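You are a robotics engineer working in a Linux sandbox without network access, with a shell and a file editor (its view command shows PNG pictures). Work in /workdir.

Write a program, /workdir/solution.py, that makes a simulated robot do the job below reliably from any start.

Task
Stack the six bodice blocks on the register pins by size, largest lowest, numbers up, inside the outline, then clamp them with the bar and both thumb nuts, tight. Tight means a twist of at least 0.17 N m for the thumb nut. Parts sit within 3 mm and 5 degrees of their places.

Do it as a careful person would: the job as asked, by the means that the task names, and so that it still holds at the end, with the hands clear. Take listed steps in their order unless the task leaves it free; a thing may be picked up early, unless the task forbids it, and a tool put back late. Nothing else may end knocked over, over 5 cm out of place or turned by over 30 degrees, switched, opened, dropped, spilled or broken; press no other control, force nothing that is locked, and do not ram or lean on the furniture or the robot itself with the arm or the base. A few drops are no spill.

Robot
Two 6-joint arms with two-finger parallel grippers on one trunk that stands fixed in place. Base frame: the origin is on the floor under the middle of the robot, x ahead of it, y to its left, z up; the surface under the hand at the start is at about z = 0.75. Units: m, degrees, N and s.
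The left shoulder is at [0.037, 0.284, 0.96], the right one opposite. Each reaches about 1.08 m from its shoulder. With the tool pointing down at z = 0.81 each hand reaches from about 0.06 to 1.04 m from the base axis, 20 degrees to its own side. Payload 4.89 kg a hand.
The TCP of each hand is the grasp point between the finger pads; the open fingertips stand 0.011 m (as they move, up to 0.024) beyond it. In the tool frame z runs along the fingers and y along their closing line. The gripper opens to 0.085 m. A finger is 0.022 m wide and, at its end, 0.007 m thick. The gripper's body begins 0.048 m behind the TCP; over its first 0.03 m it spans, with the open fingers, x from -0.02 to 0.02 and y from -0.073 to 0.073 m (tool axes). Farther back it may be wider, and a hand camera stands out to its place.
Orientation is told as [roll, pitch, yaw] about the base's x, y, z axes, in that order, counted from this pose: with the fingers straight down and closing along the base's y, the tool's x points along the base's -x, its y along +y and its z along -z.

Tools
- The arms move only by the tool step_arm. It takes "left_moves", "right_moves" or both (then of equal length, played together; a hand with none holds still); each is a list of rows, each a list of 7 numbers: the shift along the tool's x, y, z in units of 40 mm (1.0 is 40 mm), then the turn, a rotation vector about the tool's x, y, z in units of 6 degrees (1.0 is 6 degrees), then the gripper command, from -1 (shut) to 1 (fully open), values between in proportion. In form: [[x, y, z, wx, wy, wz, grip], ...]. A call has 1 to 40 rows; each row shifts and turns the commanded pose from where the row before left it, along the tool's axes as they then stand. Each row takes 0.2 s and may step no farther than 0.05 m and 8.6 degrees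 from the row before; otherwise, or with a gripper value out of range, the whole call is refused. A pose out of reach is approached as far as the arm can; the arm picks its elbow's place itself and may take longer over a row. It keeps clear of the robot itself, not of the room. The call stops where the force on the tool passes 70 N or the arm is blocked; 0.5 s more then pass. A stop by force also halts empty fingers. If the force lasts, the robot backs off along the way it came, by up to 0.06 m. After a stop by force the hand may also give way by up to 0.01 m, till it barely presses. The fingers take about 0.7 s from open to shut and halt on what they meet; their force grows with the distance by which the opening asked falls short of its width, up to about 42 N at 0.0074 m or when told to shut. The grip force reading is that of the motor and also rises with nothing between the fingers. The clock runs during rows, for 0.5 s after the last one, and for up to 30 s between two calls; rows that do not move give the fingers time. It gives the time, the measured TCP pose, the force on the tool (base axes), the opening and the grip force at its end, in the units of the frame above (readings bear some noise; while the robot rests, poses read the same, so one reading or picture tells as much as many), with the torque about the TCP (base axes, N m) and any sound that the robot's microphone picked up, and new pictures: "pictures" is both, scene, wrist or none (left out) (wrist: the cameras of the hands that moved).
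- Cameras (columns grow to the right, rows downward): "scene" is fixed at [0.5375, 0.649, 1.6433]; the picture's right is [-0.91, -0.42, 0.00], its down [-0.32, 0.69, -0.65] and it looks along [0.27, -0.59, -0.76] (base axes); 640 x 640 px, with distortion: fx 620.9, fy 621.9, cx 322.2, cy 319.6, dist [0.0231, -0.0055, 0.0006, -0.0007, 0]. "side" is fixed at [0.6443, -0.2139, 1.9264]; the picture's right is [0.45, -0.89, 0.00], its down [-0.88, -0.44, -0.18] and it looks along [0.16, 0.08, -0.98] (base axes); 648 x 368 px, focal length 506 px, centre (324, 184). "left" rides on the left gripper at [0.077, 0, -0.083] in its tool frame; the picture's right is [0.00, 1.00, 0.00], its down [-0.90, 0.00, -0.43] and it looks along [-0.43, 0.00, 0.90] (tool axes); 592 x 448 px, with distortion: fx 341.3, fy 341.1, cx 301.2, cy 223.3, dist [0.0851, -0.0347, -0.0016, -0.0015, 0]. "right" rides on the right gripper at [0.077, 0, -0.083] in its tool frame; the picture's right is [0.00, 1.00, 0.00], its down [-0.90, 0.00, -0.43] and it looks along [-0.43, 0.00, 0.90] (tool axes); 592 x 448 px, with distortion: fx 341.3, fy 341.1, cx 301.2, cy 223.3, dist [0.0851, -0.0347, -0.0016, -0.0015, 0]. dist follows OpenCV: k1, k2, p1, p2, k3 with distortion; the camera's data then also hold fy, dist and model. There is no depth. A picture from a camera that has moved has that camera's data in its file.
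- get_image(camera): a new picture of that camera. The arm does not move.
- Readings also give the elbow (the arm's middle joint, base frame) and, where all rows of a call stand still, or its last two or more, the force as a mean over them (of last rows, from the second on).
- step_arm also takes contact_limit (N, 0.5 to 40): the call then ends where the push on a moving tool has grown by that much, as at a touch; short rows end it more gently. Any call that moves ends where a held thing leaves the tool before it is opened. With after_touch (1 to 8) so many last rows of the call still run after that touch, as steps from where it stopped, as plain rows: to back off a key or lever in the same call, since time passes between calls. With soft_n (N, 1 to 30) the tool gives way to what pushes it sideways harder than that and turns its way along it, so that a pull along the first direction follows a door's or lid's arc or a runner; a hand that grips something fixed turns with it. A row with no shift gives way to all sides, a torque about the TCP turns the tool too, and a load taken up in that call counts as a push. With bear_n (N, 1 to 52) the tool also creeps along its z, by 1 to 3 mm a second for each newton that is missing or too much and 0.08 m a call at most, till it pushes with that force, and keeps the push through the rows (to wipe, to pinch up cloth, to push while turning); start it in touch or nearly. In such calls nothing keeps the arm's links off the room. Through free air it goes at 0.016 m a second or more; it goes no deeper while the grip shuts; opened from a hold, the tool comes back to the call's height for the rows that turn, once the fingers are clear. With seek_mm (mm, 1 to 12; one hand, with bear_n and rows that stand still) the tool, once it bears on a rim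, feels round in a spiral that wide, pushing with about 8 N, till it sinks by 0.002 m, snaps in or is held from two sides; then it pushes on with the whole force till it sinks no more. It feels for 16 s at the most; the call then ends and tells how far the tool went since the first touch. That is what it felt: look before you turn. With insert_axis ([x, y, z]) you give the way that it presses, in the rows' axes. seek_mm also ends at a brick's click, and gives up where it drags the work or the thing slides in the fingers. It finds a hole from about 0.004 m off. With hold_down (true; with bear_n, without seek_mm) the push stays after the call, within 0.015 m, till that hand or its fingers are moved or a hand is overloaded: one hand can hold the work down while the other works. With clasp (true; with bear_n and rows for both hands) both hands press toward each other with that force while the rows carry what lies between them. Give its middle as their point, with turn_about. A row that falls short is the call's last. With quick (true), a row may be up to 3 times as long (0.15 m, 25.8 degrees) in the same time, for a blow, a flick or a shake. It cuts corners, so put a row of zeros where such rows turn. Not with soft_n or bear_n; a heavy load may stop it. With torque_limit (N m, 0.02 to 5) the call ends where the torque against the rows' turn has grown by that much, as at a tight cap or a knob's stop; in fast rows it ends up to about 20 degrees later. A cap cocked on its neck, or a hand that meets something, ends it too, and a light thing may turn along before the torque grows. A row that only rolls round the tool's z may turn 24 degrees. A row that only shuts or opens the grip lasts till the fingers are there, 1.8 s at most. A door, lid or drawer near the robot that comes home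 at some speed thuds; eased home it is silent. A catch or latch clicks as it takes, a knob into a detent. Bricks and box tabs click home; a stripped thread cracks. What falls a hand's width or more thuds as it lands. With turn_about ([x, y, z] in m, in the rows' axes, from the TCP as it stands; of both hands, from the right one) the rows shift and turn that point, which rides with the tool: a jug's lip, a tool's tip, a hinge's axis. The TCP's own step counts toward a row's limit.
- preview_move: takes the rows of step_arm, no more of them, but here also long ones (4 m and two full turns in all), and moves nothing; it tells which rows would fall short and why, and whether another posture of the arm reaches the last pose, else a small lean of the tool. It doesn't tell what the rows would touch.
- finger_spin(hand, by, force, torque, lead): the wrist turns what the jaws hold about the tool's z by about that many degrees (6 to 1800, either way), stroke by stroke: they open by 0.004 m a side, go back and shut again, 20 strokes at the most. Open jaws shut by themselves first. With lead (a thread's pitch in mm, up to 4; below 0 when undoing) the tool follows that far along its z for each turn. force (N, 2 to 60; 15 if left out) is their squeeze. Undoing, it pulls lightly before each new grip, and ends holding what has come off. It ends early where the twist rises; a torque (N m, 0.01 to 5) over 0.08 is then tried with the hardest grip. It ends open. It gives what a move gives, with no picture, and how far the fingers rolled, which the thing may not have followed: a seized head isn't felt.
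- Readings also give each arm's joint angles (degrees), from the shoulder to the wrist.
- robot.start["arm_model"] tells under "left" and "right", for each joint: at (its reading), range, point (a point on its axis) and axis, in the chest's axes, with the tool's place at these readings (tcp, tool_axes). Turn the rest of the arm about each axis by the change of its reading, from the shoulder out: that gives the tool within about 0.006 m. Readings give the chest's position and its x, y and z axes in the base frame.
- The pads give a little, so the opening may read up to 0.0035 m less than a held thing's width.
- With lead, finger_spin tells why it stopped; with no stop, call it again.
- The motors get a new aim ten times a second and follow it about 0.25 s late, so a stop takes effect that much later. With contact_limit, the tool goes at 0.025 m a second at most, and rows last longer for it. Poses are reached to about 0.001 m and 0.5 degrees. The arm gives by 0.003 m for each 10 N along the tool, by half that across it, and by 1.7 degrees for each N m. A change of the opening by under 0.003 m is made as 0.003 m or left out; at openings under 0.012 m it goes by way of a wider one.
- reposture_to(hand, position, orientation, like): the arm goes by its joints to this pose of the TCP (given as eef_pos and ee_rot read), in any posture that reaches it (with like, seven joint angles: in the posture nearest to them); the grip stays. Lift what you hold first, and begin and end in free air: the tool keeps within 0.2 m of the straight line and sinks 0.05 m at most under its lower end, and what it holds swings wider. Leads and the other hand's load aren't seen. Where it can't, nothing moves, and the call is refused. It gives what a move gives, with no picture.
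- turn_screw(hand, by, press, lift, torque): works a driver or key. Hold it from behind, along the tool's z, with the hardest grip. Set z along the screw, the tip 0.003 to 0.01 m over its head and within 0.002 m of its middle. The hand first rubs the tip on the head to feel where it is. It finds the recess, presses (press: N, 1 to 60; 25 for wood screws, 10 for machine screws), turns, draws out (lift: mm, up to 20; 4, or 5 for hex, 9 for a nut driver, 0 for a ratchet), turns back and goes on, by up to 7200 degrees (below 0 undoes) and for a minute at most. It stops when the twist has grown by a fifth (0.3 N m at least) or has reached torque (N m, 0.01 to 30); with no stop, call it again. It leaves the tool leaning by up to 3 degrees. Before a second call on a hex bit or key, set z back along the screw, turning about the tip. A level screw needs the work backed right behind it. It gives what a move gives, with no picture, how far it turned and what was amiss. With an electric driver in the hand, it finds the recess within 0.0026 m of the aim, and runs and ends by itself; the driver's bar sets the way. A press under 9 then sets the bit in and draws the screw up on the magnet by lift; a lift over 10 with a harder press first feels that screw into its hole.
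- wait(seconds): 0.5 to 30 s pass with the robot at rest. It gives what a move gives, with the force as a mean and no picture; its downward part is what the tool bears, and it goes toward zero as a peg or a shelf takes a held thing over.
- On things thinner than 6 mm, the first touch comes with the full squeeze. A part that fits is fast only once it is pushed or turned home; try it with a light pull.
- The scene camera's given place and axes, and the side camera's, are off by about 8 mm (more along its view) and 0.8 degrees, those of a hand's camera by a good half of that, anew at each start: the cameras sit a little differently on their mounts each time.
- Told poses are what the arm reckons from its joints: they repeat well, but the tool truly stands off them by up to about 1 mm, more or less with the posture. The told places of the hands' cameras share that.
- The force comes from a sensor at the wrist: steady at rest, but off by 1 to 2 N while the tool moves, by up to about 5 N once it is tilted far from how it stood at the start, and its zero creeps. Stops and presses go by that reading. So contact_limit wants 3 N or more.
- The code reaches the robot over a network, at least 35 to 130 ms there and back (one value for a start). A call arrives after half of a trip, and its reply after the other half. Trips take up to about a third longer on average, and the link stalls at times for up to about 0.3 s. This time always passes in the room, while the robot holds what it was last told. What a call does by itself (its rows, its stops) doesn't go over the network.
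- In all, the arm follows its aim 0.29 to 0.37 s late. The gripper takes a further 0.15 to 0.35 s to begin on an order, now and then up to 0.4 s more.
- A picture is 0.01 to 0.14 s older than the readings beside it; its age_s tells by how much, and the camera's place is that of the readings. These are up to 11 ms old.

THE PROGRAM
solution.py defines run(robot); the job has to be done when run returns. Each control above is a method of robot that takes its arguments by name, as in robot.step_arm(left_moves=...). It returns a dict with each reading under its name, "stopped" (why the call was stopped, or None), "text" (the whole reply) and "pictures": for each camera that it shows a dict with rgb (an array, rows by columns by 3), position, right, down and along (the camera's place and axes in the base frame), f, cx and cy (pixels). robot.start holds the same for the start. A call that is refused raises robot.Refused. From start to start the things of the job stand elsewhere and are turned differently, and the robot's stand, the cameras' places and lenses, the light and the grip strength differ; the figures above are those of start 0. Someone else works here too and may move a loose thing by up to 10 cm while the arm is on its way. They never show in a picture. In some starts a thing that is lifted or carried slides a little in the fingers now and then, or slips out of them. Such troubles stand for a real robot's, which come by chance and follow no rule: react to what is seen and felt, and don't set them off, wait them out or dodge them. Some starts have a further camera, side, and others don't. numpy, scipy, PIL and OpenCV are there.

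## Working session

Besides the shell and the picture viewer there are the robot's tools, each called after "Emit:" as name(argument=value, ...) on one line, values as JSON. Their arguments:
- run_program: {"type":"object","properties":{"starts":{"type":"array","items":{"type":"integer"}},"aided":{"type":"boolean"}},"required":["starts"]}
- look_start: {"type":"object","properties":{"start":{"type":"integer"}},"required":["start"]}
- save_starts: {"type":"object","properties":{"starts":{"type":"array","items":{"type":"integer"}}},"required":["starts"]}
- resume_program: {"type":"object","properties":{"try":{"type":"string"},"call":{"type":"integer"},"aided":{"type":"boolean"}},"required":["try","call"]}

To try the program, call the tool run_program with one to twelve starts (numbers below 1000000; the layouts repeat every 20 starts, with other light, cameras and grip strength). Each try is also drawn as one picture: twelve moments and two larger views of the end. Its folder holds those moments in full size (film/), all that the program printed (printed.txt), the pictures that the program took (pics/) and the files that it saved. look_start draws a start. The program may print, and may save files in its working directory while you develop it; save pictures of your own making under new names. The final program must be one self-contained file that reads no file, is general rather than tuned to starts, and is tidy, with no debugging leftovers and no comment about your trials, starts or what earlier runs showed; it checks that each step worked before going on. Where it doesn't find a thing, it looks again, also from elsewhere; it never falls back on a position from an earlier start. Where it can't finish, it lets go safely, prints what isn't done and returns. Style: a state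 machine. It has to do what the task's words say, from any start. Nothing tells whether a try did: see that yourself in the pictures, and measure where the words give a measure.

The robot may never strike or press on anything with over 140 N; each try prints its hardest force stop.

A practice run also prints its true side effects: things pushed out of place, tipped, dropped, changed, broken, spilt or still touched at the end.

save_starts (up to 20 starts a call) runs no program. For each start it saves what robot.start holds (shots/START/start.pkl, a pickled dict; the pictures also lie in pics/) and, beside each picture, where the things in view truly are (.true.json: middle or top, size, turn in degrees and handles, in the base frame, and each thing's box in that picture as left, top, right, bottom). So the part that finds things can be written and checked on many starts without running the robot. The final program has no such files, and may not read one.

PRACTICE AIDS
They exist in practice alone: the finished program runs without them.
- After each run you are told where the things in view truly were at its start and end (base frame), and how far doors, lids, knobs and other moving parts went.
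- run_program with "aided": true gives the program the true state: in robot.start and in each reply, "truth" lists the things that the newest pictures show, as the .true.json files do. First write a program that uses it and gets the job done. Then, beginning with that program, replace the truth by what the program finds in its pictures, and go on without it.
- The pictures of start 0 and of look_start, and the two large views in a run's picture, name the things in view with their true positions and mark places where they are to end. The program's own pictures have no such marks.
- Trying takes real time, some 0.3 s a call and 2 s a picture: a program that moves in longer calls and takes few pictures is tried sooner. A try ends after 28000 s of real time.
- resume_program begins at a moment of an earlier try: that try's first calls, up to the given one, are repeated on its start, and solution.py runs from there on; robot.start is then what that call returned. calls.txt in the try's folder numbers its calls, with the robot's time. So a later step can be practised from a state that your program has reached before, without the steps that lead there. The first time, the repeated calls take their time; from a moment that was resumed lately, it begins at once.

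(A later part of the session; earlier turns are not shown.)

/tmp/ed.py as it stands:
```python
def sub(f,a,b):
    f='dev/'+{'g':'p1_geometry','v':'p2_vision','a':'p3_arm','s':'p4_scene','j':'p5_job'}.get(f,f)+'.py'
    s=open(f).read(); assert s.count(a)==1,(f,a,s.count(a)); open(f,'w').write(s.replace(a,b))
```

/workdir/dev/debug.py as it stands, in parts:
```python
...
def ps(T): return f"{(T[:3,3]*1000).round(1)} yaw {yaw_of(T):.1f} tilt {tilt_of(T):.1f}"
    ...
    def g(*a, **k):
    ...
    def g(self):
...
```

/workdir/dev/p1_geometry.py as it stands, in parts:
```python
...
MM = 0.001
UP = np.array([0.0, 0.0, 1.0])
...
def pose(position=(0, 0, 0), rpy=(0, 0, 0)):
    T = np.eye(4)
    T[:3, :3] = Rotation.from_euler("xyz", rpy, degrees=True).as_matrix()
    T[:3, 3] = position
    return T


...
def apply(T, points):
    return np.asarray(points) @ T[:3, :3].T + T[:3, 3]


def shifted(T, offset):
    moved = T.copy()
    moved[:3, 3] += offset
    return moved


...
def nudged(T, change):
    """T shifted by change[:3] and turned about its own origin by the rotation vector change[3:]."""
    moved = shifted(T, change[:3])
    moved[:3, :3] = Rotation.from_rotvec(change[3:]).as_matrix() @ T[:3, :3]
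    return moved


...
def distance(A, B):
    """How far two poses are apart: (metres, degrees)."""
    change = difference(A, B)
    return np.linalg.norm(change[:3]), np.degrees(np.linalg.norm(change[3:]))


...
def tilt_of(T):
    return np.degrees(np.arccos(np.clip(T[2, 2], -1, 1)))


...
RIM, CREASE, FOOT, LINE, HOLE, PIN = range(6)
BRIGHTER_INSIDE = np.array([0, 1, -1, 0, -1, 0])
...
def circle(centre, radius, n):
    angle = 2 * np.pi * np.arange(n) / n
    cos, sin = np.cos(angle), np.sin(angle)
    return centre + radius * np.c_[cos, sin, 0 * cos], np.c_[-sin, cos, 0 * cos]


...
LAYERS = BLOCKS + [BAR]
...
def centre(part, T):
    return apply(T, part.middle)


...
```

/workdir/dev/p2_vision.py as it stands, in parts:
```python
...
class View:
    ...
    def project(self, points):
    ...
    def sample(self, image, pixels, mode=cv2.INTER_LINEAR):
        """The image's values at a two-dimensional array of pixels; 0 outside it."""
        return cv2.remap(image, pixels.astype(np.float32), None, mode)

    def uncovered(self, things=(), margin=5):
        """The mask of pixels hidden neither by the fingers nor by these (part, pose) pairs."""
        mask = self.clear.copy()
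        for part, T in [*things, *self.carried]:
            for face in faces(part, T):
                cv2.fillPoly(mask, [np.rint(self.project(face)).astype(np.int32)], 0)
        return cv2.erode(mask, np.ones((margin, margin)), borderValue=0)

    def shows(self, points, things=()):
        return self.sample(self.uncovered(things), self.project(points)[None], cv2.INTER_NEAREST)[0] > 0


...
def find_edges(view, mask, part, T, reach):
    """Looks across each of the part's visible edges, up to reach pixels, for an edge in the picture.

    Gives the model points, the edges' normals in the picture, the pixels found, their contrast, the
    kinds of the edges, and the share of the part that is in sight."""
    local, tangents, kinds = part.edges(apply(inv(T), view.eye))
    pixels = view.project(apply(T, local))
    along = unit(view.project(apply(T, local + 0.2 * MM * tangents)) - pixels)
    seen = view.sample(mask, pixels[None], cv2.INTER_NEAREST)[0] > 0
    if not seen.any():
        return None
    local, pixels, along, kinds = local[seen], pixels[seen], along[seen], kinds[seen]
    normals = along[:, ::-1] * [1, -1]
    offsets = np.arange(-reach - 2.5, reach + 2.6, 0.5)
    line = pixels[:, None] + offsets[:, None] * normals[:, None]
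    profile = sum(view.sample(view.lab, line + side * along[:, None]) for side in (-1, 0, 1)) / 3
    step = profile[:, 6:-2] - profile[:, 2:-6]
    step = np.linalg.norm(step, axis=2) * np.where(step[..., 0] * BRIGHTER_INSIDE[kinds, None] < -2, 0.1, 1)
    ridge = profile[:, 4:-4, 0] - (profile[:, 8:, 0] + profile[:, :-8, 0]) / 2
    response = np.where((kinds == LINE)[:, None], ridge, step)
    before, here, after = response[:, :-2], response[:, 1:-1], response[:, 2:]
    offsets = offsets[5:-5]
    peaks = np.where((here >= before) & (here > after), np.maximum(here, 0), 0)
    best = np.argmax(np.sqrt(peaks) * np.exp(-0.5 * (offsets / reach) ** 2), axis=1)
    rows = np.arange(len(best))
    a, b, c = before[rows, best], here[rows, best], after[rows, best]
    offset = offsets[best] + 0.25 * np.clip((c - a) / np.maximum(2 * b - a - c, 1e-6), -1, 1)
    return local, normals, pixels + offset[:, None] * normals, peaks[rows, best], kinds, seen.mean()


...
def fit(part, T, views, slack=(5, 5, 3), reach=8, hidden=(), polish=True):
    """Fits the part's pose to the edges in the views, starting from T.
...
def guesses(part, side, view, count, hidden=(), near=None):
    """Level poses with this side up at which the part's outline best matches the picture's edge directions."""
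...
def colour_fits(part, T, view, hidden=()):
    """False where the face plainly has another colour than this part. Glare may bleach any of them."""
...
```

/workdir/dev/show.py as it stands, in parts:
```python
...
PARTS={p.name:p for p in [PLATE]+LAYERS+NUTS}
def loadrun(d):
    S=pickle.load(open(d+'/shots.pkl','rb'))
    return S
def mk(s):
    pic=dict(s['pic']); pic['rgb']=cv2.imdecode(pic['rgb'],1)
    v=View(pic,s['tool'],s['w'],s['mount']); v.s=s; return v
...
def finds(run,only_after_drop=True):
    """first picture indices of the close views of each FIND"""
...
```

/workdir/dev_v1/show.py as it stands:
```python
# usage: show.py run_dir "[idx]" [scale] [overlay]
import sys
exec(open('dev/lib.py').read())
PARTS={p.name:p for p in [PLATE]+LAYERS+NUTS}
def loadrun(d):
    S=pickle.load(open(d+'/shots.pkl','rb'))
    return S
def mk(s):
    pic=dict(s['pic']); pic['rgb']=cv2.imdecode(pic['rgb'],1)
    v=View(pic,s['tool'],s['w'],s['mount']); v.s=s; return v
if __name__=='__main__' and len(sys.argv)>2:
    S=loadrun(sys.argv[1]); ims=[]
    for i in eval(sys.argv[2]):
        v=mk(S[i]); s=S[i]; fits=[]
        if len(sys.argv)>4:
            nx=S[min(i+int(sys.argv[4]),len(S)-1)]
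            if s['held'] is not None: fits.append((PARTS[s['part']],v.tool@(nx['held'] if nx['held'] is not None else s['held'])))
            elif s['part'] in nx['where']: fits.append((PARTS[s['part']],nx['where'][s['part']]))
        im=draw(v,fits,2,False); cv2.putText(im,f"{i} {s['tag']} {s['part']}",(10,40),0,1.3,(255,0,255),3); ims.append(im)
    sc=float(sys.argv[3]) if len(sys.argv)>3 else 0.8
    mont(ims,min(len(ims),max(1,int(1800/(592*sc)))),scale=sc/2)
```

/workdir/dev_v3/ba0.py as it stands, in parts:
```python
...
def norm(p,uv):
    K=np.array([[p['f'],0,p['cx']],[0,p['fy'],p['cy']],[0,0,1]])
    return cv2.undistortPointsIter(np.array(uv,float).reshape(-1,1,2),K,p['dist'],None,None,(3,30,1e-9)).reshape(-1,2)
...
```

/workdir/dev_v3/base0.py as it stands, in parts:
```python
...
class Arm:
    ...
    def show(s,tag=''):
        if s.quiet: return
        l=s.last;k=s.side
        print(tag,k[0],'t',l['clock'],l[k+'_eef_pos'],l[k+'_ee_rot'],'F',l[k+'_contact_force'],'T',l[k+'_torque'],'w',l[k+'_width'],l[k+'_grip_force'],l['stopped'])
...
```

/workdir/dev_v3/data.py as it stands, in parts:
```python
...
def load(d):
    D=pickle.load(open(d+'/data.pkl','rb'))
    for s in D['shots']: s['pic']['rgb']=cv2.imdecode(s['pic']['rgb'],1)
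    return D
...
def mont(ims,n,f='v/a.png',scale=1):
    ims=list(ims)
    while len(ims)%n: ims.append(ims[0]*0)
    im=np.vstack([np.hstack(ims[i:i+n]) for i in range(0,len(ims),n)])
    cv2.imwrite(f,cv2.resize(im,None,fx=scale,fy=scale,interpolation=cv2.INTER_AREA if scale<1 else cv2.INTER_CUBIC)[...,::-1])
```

View /workdir/v/a.png

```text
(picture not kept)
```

```bash
cd /workdir && sed -n 506,518p runs/031_start201/log.txt | cut -c1-150; grep -A34 'DROP block 18' runs/031_start203/log.txt | cut -c1-150; sed -n 320,332p runs/031_start206/log.txt | cut -c1-150
```

```text
  DROP clamp bar #723 leg 2 row 2 at [856. 268. 886.] w 0.0
  !! Setback('dropped on purpose')
RECOVER clamp bar #723 t1796
FIND clamp bar #724 t1798
    best_fit clamp bar [301, 302, 303] sup 0.26 h 0.08 w 0.01 vis 1.00 [858.8 263.6 774. ] yaw -98.8 tilt 4.5 d [-0.6 -1.6  1.3  3.6 -1.8 -3.6]
    best_fit clamp bar [301, 302, 303] sup 0.57 h 0.54 w 0.45 vis 1.00 [853.3 245.5 774.9] yaw 81.3 tilt 2.5 d [-0.3 -0.1  0.5  2.5 -0.3  0.3]
    best_fit clamp bar [301, 302, 303] sup 0.64 h 0.42 w 0.39 vis 1.00 [846.5 211.1 756.1] yaw -98.7 tilt 117.9 d [-0.7  0.3  0.1  0.8 -0.3  0.1]
    best_fit clamp bar [301, 302, 303] sup 0.68 h 0.00 w 0.63 vis 1.00 [911.9 290.  749.3] yaw -85.6 tilt 104.5 d [ 0.7  0.8 -0.5  4.5  0.3  0. ]
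    best_fit clamp bar [301, 302, 303] sup 0.65 h 0.00 w 0.40 vis 1.00 [842.7 212.7 765.6] yaw 86.0 tilt 78.9 d [-0.5  0.2 -0.1  1.4 -1.6  0.5]
    best_fit clamp bar [301, 302, 303] sup 0.44 h 0.14 w 0.44 vis 1.00 [855.  256.7 766.1] yaw -97.7 tilt 111.4 d [-0.3  0.2 -0.   1.3 -0.2  0. ]
    best_fit clamp bar [301, 302, 303] sup 0.55 h 0.00 w 0.52 vis 1.00 [736.5 319.2 749.8] yaw -174.7 tilt 98.3 d [ 0.4  0.1 -0.3  0.3 -2.9 -0. ]
    search [304, 305, 306, 307, 308, 309, 310, 311, 312, 313, 314, 315] 
       register plate [827.3 200.7 765.9] yaw -98.2 tilt 0.5
  DROP block 18 #60 leg 1 row 2 at [751. 183. 882.] w 0.0
  !! Setback('dropped on purpose')
RECOVER block 18 #60 t155
FIND block 18 #62 t157
    best_fit block 18 [36, 37, 38] sup 0.14 h 0.04 w 0.06 vis 1.00 [733.1 196.5 772.6] yaw -98.7 tilt 1.8 d [-0.1 -0.1 -0.1  0.4  0.1 -0.2]
    best_fit block 18 [36, 37, 38] sup 0.67 h 0.62 w 0.59 vis 1.00 [740.6 212.1 766.3] yaw -91.4 tilt 27.7 d [-0.8  0.8  1.2 -5.1  0.4 -0.3]
PUSH block 18 #66 t165
    #70 l t179 to [673.4 229.9 784. ] el 99 err [-0.2  0.  -0.1 -0.   0.2  0.1] F [-0.3, -0.9, 0.3] w 0.0 g 27.5 4 
    #71 l t182 to [702.5 219.3 784. ] el 93 err [-8.4  3.5 -0.4 -0.   0.2  0.1] F [-0.1, -0.9, 0.2] w 0.0 g 27.5 5 row 10 (left hand): the force on th
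    #72 l t182 to [691.3 223.8 783.6] el 95 err [-0.3 -0.3  0.1  0.   0.   0. ] F [0.4, -0.8, 0.2] w 0.0 g 27.7 5 
FIND block 18 #74 t186
    best_fit block 18 [39, 40, 41] sup 0.34 h 0.14 w 0.33 vis 1.00 [743.3 212.3 767.5] yaw -90.2 tilt 30.9 d [ 1.7  0.   0.  -0.1  0.3  0. ]
    best_fit block 18 [39, 40, 41] sup 0.72 h 0.78 w 0.69 vis 1.00 [754.8 210.6 764.9] yaw -88.8 tilt 34.0 d [  0.5  -0.5  -1.4 -11.2  -0.2   0.4]
PUSH block 18 #78 t194
    #82 l t208 to [686.2 214.8 775.5] el 96 err [ 0.7 -0.4 -0.4  0.3 -0.1  0.1] F [-0.2, -0.4, 0.2] w 0.0 g 17.6 4 
    #83 l t210 to [716.7 209.4 775.5] el 90 err [-11.8   3.3  -0.3   0.4  -0.1   0.1] F [0.6, 0.7, 0.0] w 0.0 g 18.2 5 row 8 (left hand): the force on
    #84 l t211 to [701.9 213.2 775.2] el 93 err [-0.6 -0.6 -0.4  0.  -0.   0.1] F [1.3, 2.2, 0.6] w 0.0 g 17.3 5 
FIND block 18 #86 t214
    best_fit block 18 [42, 43, 44] sup 0.34 h 0.16 w 0.30 vis 1.00 [754.1 212.4 768.2] yaw -90.9 tilt 33.0 d [-0.6  0.4  1.5 -1.3  2.5 -0.6]
    best_fit block 18 [42, 43, 44] sup 0.52 h 0.21 w 0.49 vis 1.00 [721.  144.4 769.6] yaw -88.6 tilt 1.6 d [ 1.  -1.1 -2.3 -0.7  0.1  0.1]
    best_fit block 18 [42, 43, 44] sup 0.48 h 0.58 w 0.38 vis 1.00 [767.2 211.2 766.2] yaw -89.8 tilt 26.4 d [ -3.2   2.4   6.4 -21.6  -1.5   1. ]
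    best_fit block 18 [42, 43, 44] sup 0.28 h 0.34 w 0.20 vis 1.00 [735.5 203.3 765. ] yaw -91.3 tilt 169.9 d [-0.5 -0.2  0.4  1.6 -0.8 -0.3]
    best_fit block 18 [42, 43, 44] sup 0.32 h 0.26 w 0.28 vis 1.00 [768.5 208.  754.8] yaw -90.8 tilt 174.8 d [ 0.  -0.   0.2 -0.9  0.  -0. ]
    best_fit block 18 [42, 43, 44] sup 0.48 h 0.22 w 0.45 vis 1.00 [721.2 144.4 769.2] yaw -88.8 tilt 4.3 d [-4.8  2.8 10.3 10.7  2.1 -0.4]
    best_fit block 18 [42, 43, 44] sup 0.59 h 0.54 w 0.45 vis 1.00 [766.4 211.6 767.1] yaw -89.3 tilt 30.8 d [  0.3  -1.2  -4.  -15.4   0.4  -0.4]
    search [45, 46, 47, 48, 49, 50, 51, 52, 53, 54, 55, 56] 
       register plate [722.4 144.  765.2] yaw -88.6 tilt 0.1
    search [45, 46, 47, 48, 49, 50, 51, 52, 53, 54, 55, 56] 
       block 16 [719.9   8.6 771.9] yaw -92.0 tilt 0.3 
       block 12 [ 718.1 -174.9  772.1] yaw -90.9 tilt 0.0 
       block 10 [713.5 472.1 773.7] yaw -88.9 tilt 0.0 
       block 14 [711.7 288.6 772.3] yaw -89.9 tilt 0.0 
       block 8 [717.9 -81.8 773.2] yaw -87.0 tilt 0.1 
       clamp bar [615.9 331.2 774.7] yaw -0.7 tilt 0.0 
       block 18 [722.6 145.1 767. ] yaw -88.5 tilt 0.5
  DROP block 8 #496 leg 2 row 0 at [786. 116. 886.] w 0.0
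  !! Setback('dropped on purpose')
RECOVER block 8 #496 t1102
FIND block 8 #497 t1103
    best_fit block 8 [165, 166, 167] sup 0.22 h 0.26 w 0.13 vis 1.00 [772.9 124.1 774.3] yaw -95.5 tilt 3.9 d [ 0.   0.   0.1 -2.4 -0.5 -0. ]
    best_fit block 8 [165, 166, 167] sup 0.37 h 0.15 w 0.36 vis 1.00 [758.1 119.5 757.6] yaw -2.4 tilt 174.3 d [-0.8  0.1  0.6 -1.9  1.2 -2. ]
    best_fit block 8 [165, 166, 167] sup 0.32 h 0.24 w 0.28 vis 1.00 [821.2  53.1 767.9] yaw -89.0 tilt 3.0 d [ 0.6 -0.  -1.3 -2.7  0.9 -0.2]
    best_fit block 8 [165, 166, 167] sup 0.47 h 0.48 w 0.39 vis 1.00 [811.2  53.5 788.5] yaw -89.9 tilt 31.1 d [ 4.3 -2.2 -3.3 18.5 -1.7 -0.1]
    best_fit block 8 [165, 166, 167] sup 0.38 h 0.00 w 0.28 vis 1.00 [792.9 141.8 761.3] yaw -92.5 tilt 10.3 d [ 1.  -0.1  0.1 -0.1 -0.8 -0. ]
    best_fit block 8 [165, 166, 167] sup 0.38 h 0.00 w 0.29 vis 1.00 [852.2 139.8 757.6] yaw -92.5 tilt 176.7 d [-0.7  0.1  0.3 -1.4 -0.6 -0. ]
    best_fit block 8 [165, 166, 167] sup 0.22 h 0.16 w 0.16 vis 1.00 [839.6  53.2 760.7] yaw -88.5 tilt 5.5 d [ 0.1 -0.4  0.2  2.  -0.2  0.5]
    search [168, 169, 170, 171, 172, 173, 174, 175, 176, 177, 178, 179] 
       register plate [812.9 102.4 765.5] yaw -92.6 tilt 0.2
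```

```bash
cd /workdir && cat > /tmp/t.py <<'E'
import sys; sys.argv=sys.argv[:1]; exec(open('dev/show.py').read())
rng=np.random.default_rng(0); ims=[]
cases=[('031_start201',301,pose((.854,.245,.774),(0,0,81))),('031_start203',42,pose((.7664,.2116,.767),(0,-30,-89))),('031_start206',165,pose((.811,.0535,.785),(0,40,-90))),('031_start217',236,None),('031_start217',101,None)]
for run,i,T in cases:
    S=loadrun('runs/'+run); V=[mk(S[k]) for k in range(i,i+3)]; part=PARTS[S[i]['part']]
    if T is None: T=S[i]['where'][part.name]; T=shifted(T,np.array([.670,.272,.761])-centre(part,T)) if i>200 else S[98+3]['where'][part.name]
    best=fit(part,T,V,(8,8,10))
    for k in range(150):
        s=[1,0.5,0.25][k%3]; c=np.r_[rng.normal(0,6*MM*s,3),0,0,0]
        T=nudged(best.pose,c)@pose(part.middle,(rng.normal(0,5*s),rng.normal(0,25*s),rng.normal(0,4*s)))@pose(-part.middle)
        f=fit(part,T,V,(8,8,10))
        if f.score>best.score: best=f
    print(run,i,ps(best.pose),(centre(part,best.pose)*1000).round(),'%.2f sup %.2f h %.2f w %.2f'%(best.score,best.support,best.holes,best.worst))
    for v in V:
        e=find_edges(v,v.uncovered(),part,best.pose,2); miss=np.sum((v.project(apply(best.pose,e[0]))-e[2])*e[1],1); b=np.clip(e[3]/2-1,0,1)*np.exp(-.5*(miss/.8)**2)
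        print('    ',{n:'%d:%.2f'%((e[4]==k).sum(),b[e[4]==k].mean()) for k,n in enumerate('RIM CREASE FOOT LINE HOLE'.split()) if (e[4]==k).any()})
        im=cv2.resize(v.rgb,None,fx=3,fy=3,interpolation=cv2.INTER_CUBIC)
        for p,bb in zip(v.project(apply(best.pose,e[0])),b): cv2.circle(im,tuple(np.rint((p+.5)*3-.5).astype(int).tolist()),2,(0,255,255) if bb>.5 else (255,0,255),-1)
        x,y=(v.project(centre(part,best.pose))*3).astype(int); ims.append(np.pad(im,((330,330),(270,270),(0,0)))[y:y+660,x:x+540])
mont(ims[:12],6,scale=0.55)
E
python3 /tmp/t.py
```

```text
031_start201 301 [853.3 245.6 774.8] yaw 81.1 tilt 1.1 [853. 246. 771.] 0.56 sup 0.57 h 0.54 w 0.45
     {'RIM': '35:0.99', 'CREASE': '35:0.24', 'FOOT': '35:0.03', 'HOLE': '32:0.55'}
     {'RIM': '35:0.95', 'CREASE': '29:0.74', 'FOOT': '35:0.05', 'HOLE': '32:0.57'}
     {'RIM': '64:0.87', 'CREASE': '6:0.98', 'FOOT': '6:0.21', 'HOLE': '32:0.49'}
031_start203 42 [767.4 210.8 765.1] yaw -89.2 tilt 33.4 [779. 201. 768.] 0.73 sup 0.71 h 0.78 w 0.67
     {'RIM': '71:0.86', 'FOOT': '54:0.36', 'HOLE': '32:0.78'}
     {'RIM': '65:0.96', 'CREASE': '42:0.94', 'FOOT': '60:0.19', 'HOLE': '32:0.83'}
     {'RIM': '68:0.79', 'CREASE': '37:0.97', 'FOOT': '57:0.60', 'HOLE': '32:0.72'}
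031_start206 165 [811.8  51.4 786.7] yaw -87.1 tilt 32.0 [820.  48. 781.] 0.62 sup 0.57 h 0.73 w 0.56
     {'RIM': '48:0.97', 'CREASE': '36:0.07', 'FOOT': '52:0.40', 'HOLE': '32:0.77'}
     {'RIM': '50:0.95', 'CREASE': '48:0.38', 'FOOT': '50:0.40', 'HOLE': '32:0.58'}
     {'RIM': '48:0.97', 'CREASE': '50:0.34', 'FOOT': '52:0.28', 'HOLE': '32:0.85'}
031_start217 236 [660.1 264.4 761.1] yaw 85.6 tilt 159.7 [670. 272. 761.] 0.80 sup 0.82 h 0.75 w 0.80
     {'RIM': '87:0.87', 'FOOT': '22:0.68', 'HOLE': '32:0.73'}
     {'RIM': '54:0.97', 'CREASE': '37:0.96', 'FOOT': '55:0.68', 'HOLE': '32:0.78'}
     {'RIM': '54:0.88', 'CREASE': '18:0.98', 'FOOT': '55:0.68', 'HOLE': '32:0.74'}
031_start217 101 [659.1 255.  764.2] yaw 82.8 tilt 154.1 [669. 262. 764.] 0.75 sup 0.76 h 0.72 w 0.73
     {'RIM': '91:0.96', 'FOOT': '18:0.49', 'HOLE': '32:0.72'}
     {'RIM': '61:0.97', 'CREASE': '37:0.97', 'FOOT': '48:0.23', 'HOLE': '32:0.73'}
     {'RIM': '54:0.95', 'CREASE': '38:0.93', 'FOOT': '55:0.40', 'HOLE': '32:0.70'}
```

View /workdir/v/a.png

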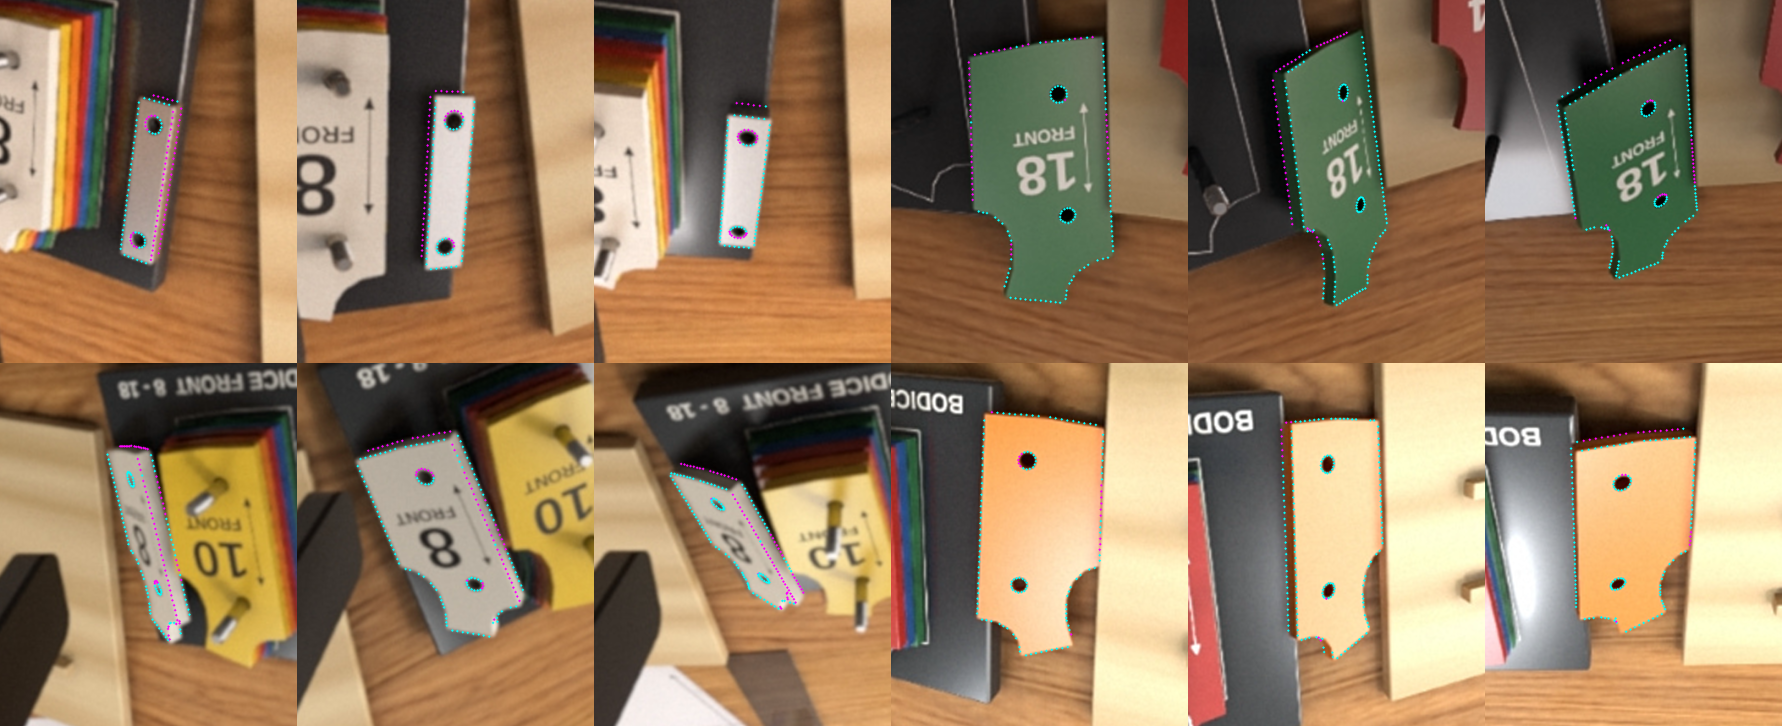

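```bash
cd /workdir && cat > dev/cases.py <<'E'
# builds dev/cases.pkl: close views of fallen layers with what was known then
import sys; sys.argv=sys.argv[:1]; exec(open('dev/show.py').read())
out=[]
for run in sorted(glob.glob('runs/02[2-8]_*')+glob.glob('runs/03[1-9]_*')):
    try: S=loadrun(run); F=finds(run)
    except Exception as e: print(run,e); continue
    n={}; last={}
    for idx in F:
        s=S[idx[0]]; p=s['part']
        if PARTS[p] not in LAYERS or len(idx)!=3: continue
        n[p]=n.get(p,0)+1
        if n[p]<=3 or n[p] in (6,9): out.append(dict(run=run[5:],i=idx[0],shots=[S[i] for i in idx]))
pickle.dump(out,open('dev/cases.pkl','wb')); print(len(out))
E
python3 dev/cases.py
python3 - <<'E'
exec(open('/tmp/ed.py').read())
sub('v','''    step = np.linalg.norm(step, axis=2) * np.where(step[..., 0] * BRIGHTER_INSIDE[kinds, None] < -2, 0.1, 1)
''','''    # Walls are darker than the top only while the part lies level.
    brighter = BRIGHTER_INSIDE[kinds] * ((kinds == HOLE) | (abs(T[2, 2]) > 0.975))
    step = np.linalg.norm(step, axis=2) * np.where(step[..., 0] * brighter[:, None] < -2, 0.1, 1)
''')
E
cat > /tmp/truth.py <<'E'
import sys; H=int(sys.argv[1]); sys.argv=sys.argv[:1]; exec(open('dev/show.py').read())
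cv2.setNumThreads(1)
C=pickle.load(open('dev/cases.pkl','rb')); rng=np.random.default_rng(0); res={}
for n,c in enumerate(C):
    if n%2!=H: continue
    s=c['shots'][0]; V=[mk(x) for x in c['shots']]; part=PARTS[s['part']]; W=s['where'][part.name]
    fits=[fit(part,W,V,(5,5,5))]
    for v in V:
        for side in part.sides:
            for T in guesses(part,side,v,4,(),W[:3,3]):
                sight=(v.eye-T[:3,3])/(v.eye[2]-T[2,3])
                fits+=[fit(part,shifted(T,r*MM*sight)@pose(part.middle,(0,t,0))@pose(-part.middle),V,(8,8,10),polish=False) for r in (-10,10) for t in (-25,0,25)]
    fits=sorted([f for f in fits if all(colour_fits(part,f.pose,v) for v in V)],key=lambda f:-f.score); top=[]
    for f in fits:
        if len(top)<4 and all(np.linalg.norm(centre(part,f.pose)-centre(part,g.pose))>0.02 or distance(f.pose,g.pose)[1]>70 for g in top): top.append(f)
    out=[]
    for best in top:
        best=fit(part,best.pose,V,(8,8,10))
        for k in range(24):
            z=[1,0.5][k%2]; T=nudged(best.pose,np.r_[rng.normal(0,4*MM*z,3),0,0,0])@pose(part.middle,(rng.normal(0,6*z),rng.normal(0,20*z),0))@pose(-part.middle)
            f=fit(part,T,V,(8,8,10))
            if f.score>best.score: best=f
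        out.append(best.pose)
    res[n]=out
pickle.dump(res,open(f'/tmp/truth{H}.pkl','wb'))
E
export OMP_NUM_THREADS=1 OPENBLAS_NUM_THREADS=1; time (timeout 570 python3 /tmp/truth.py 0 & timeout 570 python3 /tmp/truth.py 1; wait); ls -la /tmp/truth*.pkl
```

```text
runs/023_start130 [Errno 2] No such file or directory: 'runs/023_start130/shots.pkl'
runs/024_start130 [Errno 2] No such file or directory: 'runs/024_start130/shots.pkl'
160
-rw-r--r-- 1 agent agent 51981 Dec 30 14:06 /tmp/truth0.pkl
-rw-r--r-- 1 agent agent 51907 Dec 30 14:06 /tmp/truth1.pkl
real	7m10.133s
user	14m9.224s
sys	0m0.505s
```

```bash
cd /workdir && cat > /tmp/t.py <<'E'
import sys; sys.argv=sys.argv[:1]; exec(open('dev/show.py').read())
C=pickle.load(open('dev/cases.pkl','rb')); R={**pickle.load(open('/tmp/truth0.pkl','rb')),**pickle.load(open('/tmp/truth1.pkl','rb'))}
def stats(part,T,V):
    B=[];K=[];cols=[];W=[]
    for v in V:
        e=find_edges(v,v.uncovered(),part,T,2)
        if not e: continue
        miss=np.sum((v.project(apply(T,e[0]))-e[2])*e[1],1); b=np.clip(e[3]/2-1,0,1)*np.exp(-.5*(miss/.8)**2); B.append(b);K.append(e[4])
        pts=apply(T,part.middle*[1,1,0]+0.8*(part.rim[0]-part.middle*[1,1,0])-(part.thickness*UP if T[2,2]<0 else 0)); pts=pts[v.shows(pts)]
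        if len(pts)>=10:
            L,a,bb,_=np.median(v.sample(v.lab,v.project(pts)[None])[0],axis=0); cols.append((L,np.hypot(a,bb),np.degrees(np.arctan2(bb,a))%360))
        if len(b)>=15: W.append(b.mean())
    B=np.concatenate(B);K=np.concatenate(K); m=lambda k:B[k].mean() if k.any() else 0
    return dict(sup=B.mean(),h=m(K==HOLE),rim=m(K==RIM),top=m(K<=CREASE),foot=m(K==FOOT),w=min(W,default=0),cols=np.array(cols))
out=[]
for n,c in enumerate(C):
    V=[mk(x) for x in c['shots']]; part=PARTS[c['shots'][0]['part']]
    st=sorted([dict(stats(part,T,V),T=T) for T in R[n]],key=lambda s:-(.7*s['sup']+.3*s['h']))
    out.append(st)
pickle.dump(out,open('/tmp/stats.pkl','wb'))
sc=lambda s:.7*s['sup']+.3*s['h']
f=lambda s:"%.2f(top %.2f h %.2f w %.2f t%.0f)"%(sc(s),s['top'],s['h'],s['w'],tilt_of(s['T']))
for n,(c,st) in enumerate(zip(C,out)):
    if sc(st[0])<0.66 or (len(st)>1 and sc(st[1])>0.52): print(n,c['run'],c['i'],c['shots'][0]['part'],*[f(s) for s in st[:2]],'d%.0f'%(1000*np.linalg.norm(st[0]['T'][:3,3]-c['shots'][0]['where'][c['shots'][0]['part']][:3,3])))
print('colours')
for p in LAYERS:
    cols=[st[0]['cols'] for c,st in zip(C,out) if c['shots'][0]['part']==p.name and sc(st[0])>0.62]
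    A=np.vstack(cols); best=np.array([x[np.argmax(x[:,1])] for x in cols])
    print(p.name,len(cols),'L',np.percentile(A[:,0],[0,5,50,100]).round(),'C',np.percentile(A[:,1],[0,5,50,95,100]).round(),'best view C',best[:,1].min().round(),'hue',np.percentile(best[:,2],[0,50,100]).round())
E
python3 /tmp/t.py
```

```text
1 025_start146 61 block 12 0.76(top 0.95 h 0.78 w 0.74 t173) 0.56(top 0.78 h 0.45 w 0.19 t42) d33
3 025_start146 91 block 12 0.76(top 0.96 h 0.77 w 0.72 t173) 0.54(top 0.79 h 0.51 w 0.34 t42) d33
4 025_start146 136 block 12 0.84(top 0.97 h 0.88 w 0.80 t173) 0.67(top 0.45 h 0.93 w 0.54 t6) d32
5 025_start146 181 block 12 0.77(top 0.97 h 0.79 w 0.73 t173) 0.53(top 0.41 h 0.37 w 0.50 t14) d33
6 025_start151 71 block 10 0.81(top 0.95 h 0.73 w 0.83 t17) 0.81(top 0.96 h 0.73 w 0.83 t17) d17
11 027_start200 62 block 16 0.84(top 0.95 h 0.80 w 0.82 t0) 0.55(top 0.36 h 0.79 w 0.43 t180) d1
13 027_start200 92 block 12 0.76(top 0.91 h 0.66 w 0.73 t13) 0.53(top 0.41 h 0.64 w 0.45 t161) d11
20 027_start202 61 block 14 0.64(top 0.87 h 0.57 w 0.65 t9) 0.43(top 0.56 h 0.43 w 0.21 t8) d14
21 027_start202 76 block 12 0.68(top 0.95 h 0.49 w 0.73 t5) 0.52(top 0.42 h 0.58 w 0.46 t8) d102
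23 027_start202 106 block 8 0.65(top 0.82 h 0.51 w 0.67 t16) 0.35(top 0.27 h 0.32 w 0.27 t17) d6
25 027_start202 136 clamp bar 0.60(top 0.83 h 0.59 w 0.38 t6) 0.54(top 0.57 h 0.60 w 0.33 t52) d109
26 027_start202 151 clamp bar 0.66(top 0.84 h 0.63 w 0.50 t2) 0.54(top 0.72 h 0.39 w 0.49 t112) d75
27 027_start202 166 clamp bar 0.64(top 0.83 h 0.66 w 0.56 t2) 0.63(top 0.70 h 0.57 w 0.60 t96) d14
28 027_start202 211 clamp bar 0.65(top 0.83 h 0.67 w 0.56 t3) 0.58(top 0.74 h 0.45 w 0.48 t106) d18
29 027_start202 256 clamp bar 0.67(top 0.90 h 0.63 w 0.65 t4) 0.53(top 0.49 h 0.59 w 0.23 t111) d77
40 027_start205 125 block 10 0.65(top 0.82 h 0.71 w 0.59 t0) 0.50(top 0.78 h 0.30 w 0.53 t4) d1
41 027_start205 140 block 8 0.30(top 0.24 h 0.14 w 0.33 t161) 0.28(top 0.22 h 0.41 w 0.09 t38) d60
43 027_start205 164 block 8 0.70(top 0.83 h 0.75 w 0.60 t0) 0.69(top 0.80 h 0.57 w 0.22 t41) d2
49 027_start214 76 block 14 0.77(top 0.90 h 0.74 w 0.72 t0) 0.54(top 0.43 h 0.70 w 0.44 t178) d18
54 028_start207 46 block 16 0.73(top 0.83 h 0.82 w 0.64 t11) 0.63(top 0.40 h 0.83 w 0.47 t167) d6
56 028_start207 76 block 14 0.79(top 0.90 h 0.70 w 0.82 t14) 0.55(top 0.41 h 0.66 w 0.47 t164) d2
58 028_start207 106 block 12 0.85(top 0.94 h 0.80 w 0.85 t13) 0.55(top 0.48 h 0.75 w 0.45 t165) d20
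59 028_start207 121 block 10 0.82(top 0.85 h 0.86 w 0.66 t163) 0.55(top 0.37 h 0.76 w 0.43 t13) d33
60 028_start207 130 block 10 0.75(top 0.96 h 0.80 w 0.64 t0) 0.57(top 0.59 h 0.67 w 0.47 t22) d2
63 028_start207 151 block 8 0.82(top 0.82 h 0.81 w 0.80 t29) 0.66(top 0.68 h 0.73 w 0.17 t140) d22
67 028_start209 31 block 18 0.80(top 0.96 h 0.74 w 0.80 t22) 0.55(top 0.73 h 0.31 w 0.54 t1) d61
71 028_start209 79 block 12 0.47(top 0.36 h 0.50 w 0.40 t22) 0.41(top 0.37 h 0.47 w 0.29 t8) d52
72 028_start209 84 block 12 0.78(top 0.90 h 0.78 w 0.73 t0) 0.53(top 0.28 h 0.83 w 0.36 t175) d35
73 028_start209 87 block 12 0.79(top 0.91 h 0.78 w 0.77 t0) 0.55(top 0.35 h 0.78 w 0.39 t176) d25
74 028_start209 96 block 12 0.81(top 0.91 h 0.80 w 0.81 t0) 0.55(top 0.35 h 0.78 w 0.38 t178) d25
76 028_start215 31 block 18 0.79(top 0.95 h 0.81 w 0.76 t4) 0.54(top 0.48 h 0.78 w 0.41 t176) d18
78 028_start215 66 block 14 0.83(top 0.96 h 0.76 w 0.84 t166) 0.66(top 0.80 h 0.75 w 0.60 t8) d42
79 028_start215 71 block 14 0.85(top 0.96 h 0.78 w 0.85 t166) 0.81(top 0.81 h 0.93 w 0.50 t41) d0
81 028_start215 95 block 12 0.78(top 0.98 h 0.79 w 0.76 t8) 0.55(top 0.57 h 0.71 w 0.37 t13) d61
82 028_start215 113 block 10 0.80(top 0.95 h 0.77 w 0.78 t15) 0.59(top 0.52 h 0.74 w 0.45 t165) d6
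85 028_start215 147 clamp bar 0.78(top 0.95 h 0.73 w 0.76 t30) 0.61(top 0.72 h 0.42 w 0.47 t76) d18
89 028_start218 64 block 14 0.83(top 0.92 h 0.78 w 0.80 t14) 0.57(top 0.47 h 0.70 w 0.51 t6) d2
90 028_start218 79 block 12 0.62(top 0.77 h 0.53 w 0.61 t1) 0.58(top 0.53 h 0.70 w 0.15 t37) d52
92 028_start218 99 block 10 0.85(top 0.96 h 0.89 w 0.67 t1) 0.57(top 0.38 h 0.89 w 0.32 t176) d47
98 028_start218 246 clamp bar 0.66(top 0.94 h 0.00 w 0.93 t86) 0.66(top 0.94 h 0.00 w 0.94 t86) d28
99 028_start218 261 clamp bar 0.57(top 0.82 h 0.00 w 0.63 t81) 0.57(top 0.81 h 0.00 w 0.62 t99) d20
101 028_start218 321 clamp bar 0.57(top 0.81 h 0.00 w 0.58 t99) 0.51(top 0.55 h 0.41 w 0.49 t164) d27
107 031_start201 115 block 18 0.64(top 0.85 h 0.59 w 0.60 t16) 0.49(top 0.61 h 0.26 w 0.51 t5) d94
108 031_start201 157 block 16 0.61(top 0.78 h 0.65 w 0.48 t11) 0.32(top 0.57 h 0.04 w 0.42 t1) d7
109 031_start201 162 block 16 0.61(top 0.84 h 0.57 w 0.52 t0) 0.39(top 0.34 h 0.52 w 0.28 t177) d18
114 031_start201 214 block 12 0.66(top 0.95 h 0.56 w 0.62 t0) 0.52(top 0.53 h 0.66 w 0.34 t8) d1
116 031_start201 254 block 10 0.69(top 0.82 h 0.51 w 0.74 t14) 0.53(top 0.37 h 0.78 w 0.35 t4) d5
117 031_start201 270 block 8 0.66(top 0.76 h 0.73 w 0.50 t172) 0.29(top 0.56 h 0.10 w 0.34 t8) d133
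118 031_start201 276 block 8 0.64(top 0.95 h 0.62 w 0.57 t172) 0.48(top 0.47 h 0.65 w 0.35 t10) d27
119 031_start201 285 block 8 0.66(top 0.83 h 0.67 w 0.56 t0) 0.44(top 0.13 h 0.58 w 0.35 t164) d1
120 031_start201 301 clamp bar 0.62(top 0.58 h 0.63 w 0.32 t118) 0.56(top 0.79 h 0.54 w 0.45 t2) d62
121 031_start201 316 clamp bar 0.59(top 0.63 h 0.47 w 0.61 t128) 0.55(top 0.79 h 0.52 w 0.43 t4) d30
122 031_start201 331 clamp bar 0.55(top 0.73 h 0.56 w 0.44 t3) 0.53(top 0.59 h 0.42 w 0.44 t120) d2
123 031_start201 376 clamp bar 0.56(top 0.77 h 0.55 w 0.44 t4) 0.55(top 0.78 h 0.00 w 0.74 t97) d4
124 031_start201 421 clamp bar 0.56(top 0.64 h 0.39 w 0.59 t127) 0.54(top 0.75 h 0.52 w 0.43 t3) d35
130 031_start206 31 block 18 0.61(top 0.65 h 0.55 w 0.53 t16) 0.48(top 0.59 h 0.30 w 0.43 t1) d48
131 031_start206 34 block 18 0.65(top 0.82 h 0.56 w 0.62 t11) 0.41(top 0.20 h 0.56 w 0.29 t167) d34
132 031_start206 39 block 18 0.64(top 0.82 h 0.56 w 0.62 t12) 0.54(top 0.80 h 0.50 w 0.20 t37) d1
133 031_start206 54 block 16 0.65(top 0.94 h 0.52 w 0.62 t13) 0.48(top 0.25 h 0.55 w 0.39 t24) d34
134 031_start206 57 block 16 0.66(top 0.92 h 0.52 w 0.63 t14) 0.39(top 0.32 h 0.63 w 0.15 t164) d1
135 031_start206 60 block 16 0.75(top 0.95 h 0.68 w 0.70 t0) 0.57(top 0.71 h 0.43 w 0.39 t2) d3
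136 031_start206 69 block 16 0.63(top 0.79 h 0.53 w 0.60 t1) 0.50(top 0.46 h 0.64 w 0.31 t10) d5
137 031_start206 93 block 14 0.65(top 0.95 h 0.43 w 0.70 t172) 0.43(top 0.07 h 0.60 w 0.34 t29) d15
139 031_start206 107 block 14 0.62(top 0.82 h 0.54 w 0.53 t8) 0.32(top 0.28 h 0.42 w 0.27 t145) d51
141 031_start206 144 block 10 0.73(top 0.82 h 0.60 w 0.73 t16) 0.56(top 0.71 h 0.60 w 0.41 t137) d17
142 031_start206 149 block 10 0.59(top 0.90 h 0.47 w 0.60 t2) 0.46(top 0.14 h 0.63 w 0.37 t159) d1
144 031_start206 180 block 8 0.38(top 0.25 h 0.48 w 0.20 t149) 0.35(top 0.31 h 0.36 w 0.21 t17) d86
145 031_start206 195 block 8 0.38(top 0.27 h 0.46 w 0.24 t147) 0.34(top 0.32 h 0.30 w 0.21 t19) d86
147 031_start206 285 block 8 0.42(top 0.30 h 0.64 w 0.29 t157) 0.34(top 0.32 h 0.32 w 0.18 t18) d83
152 031_start217 70 block 14 0.80(top 0.95 h 0.76 w 0.64 t14) 0.54(top 0.39 h 0.73 w 0.44 t164) d56
155 031_start217 98 block 12 0.85(top 0.93 h 0.75 w 0.88 t158) 0.59(top 0.35 h 0.73 w 0.44 t22) d35
156 031_start217 101 block 12 0.83(top 0.95 h 0.73 w 0.82 t154) 0.53(top 0.40 h 0.67 w 0.41 t26) d11
157 031_start217 116 block 12 0.86(top 0.96 h 0.76 w 0.89 t154) 0.86(top 0.96 h 0.76 w 0.89 t154) d3
158 031_start217 137 block 12 0.84(top 0.95 h 0.74 w 0.82 t158) 0.55(top 0.41 h 0.69 w 0.43 t22) d22
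159 031_start217 146 block 12 0.80(top 0.90 h 0.74 w 0.82 t158) 0.57(top 0.45 h 0.67 w 0.48 t22) d11
colours
block 18 28 L [32. 35. 50. 90.] C [12. 17. 27. 39. 42.] best view C 25.0 hue [145. 147. 154.]
block 16 20 L [20. 23. 40. 71.] C [18. 21. 32. 42. 43.] best view C 21.0 hue [279. 281. 283.]
block 14 25 L [35. 37. 47. 82.] C [24. 32. 48. 63. 73.] best view C 45.0 hue [29. 33. 35.]
block 12 24 L [54. 57. 73. 89.] C [26. 31. 52. 67. 70.] best view C 45.0 hue [57. 60. 67.]
block 10 13 L [53. 56. 77. 98.] C [ 1. 34. 54. 65. 65.] best view C 43.0 hue [82. 89. 93.]
block 8 22 L [56. 61. 74. 97.] C [ 1.  2.  9. 12. 13.] best view C 1.0 hue [ 70.  86. 174.]
clamp bar 11 L [23. 28. 86. 99.] C [ 0.  0.  3. 10. 11.] best view C 3.0 hue [47. 77. 81.]
```

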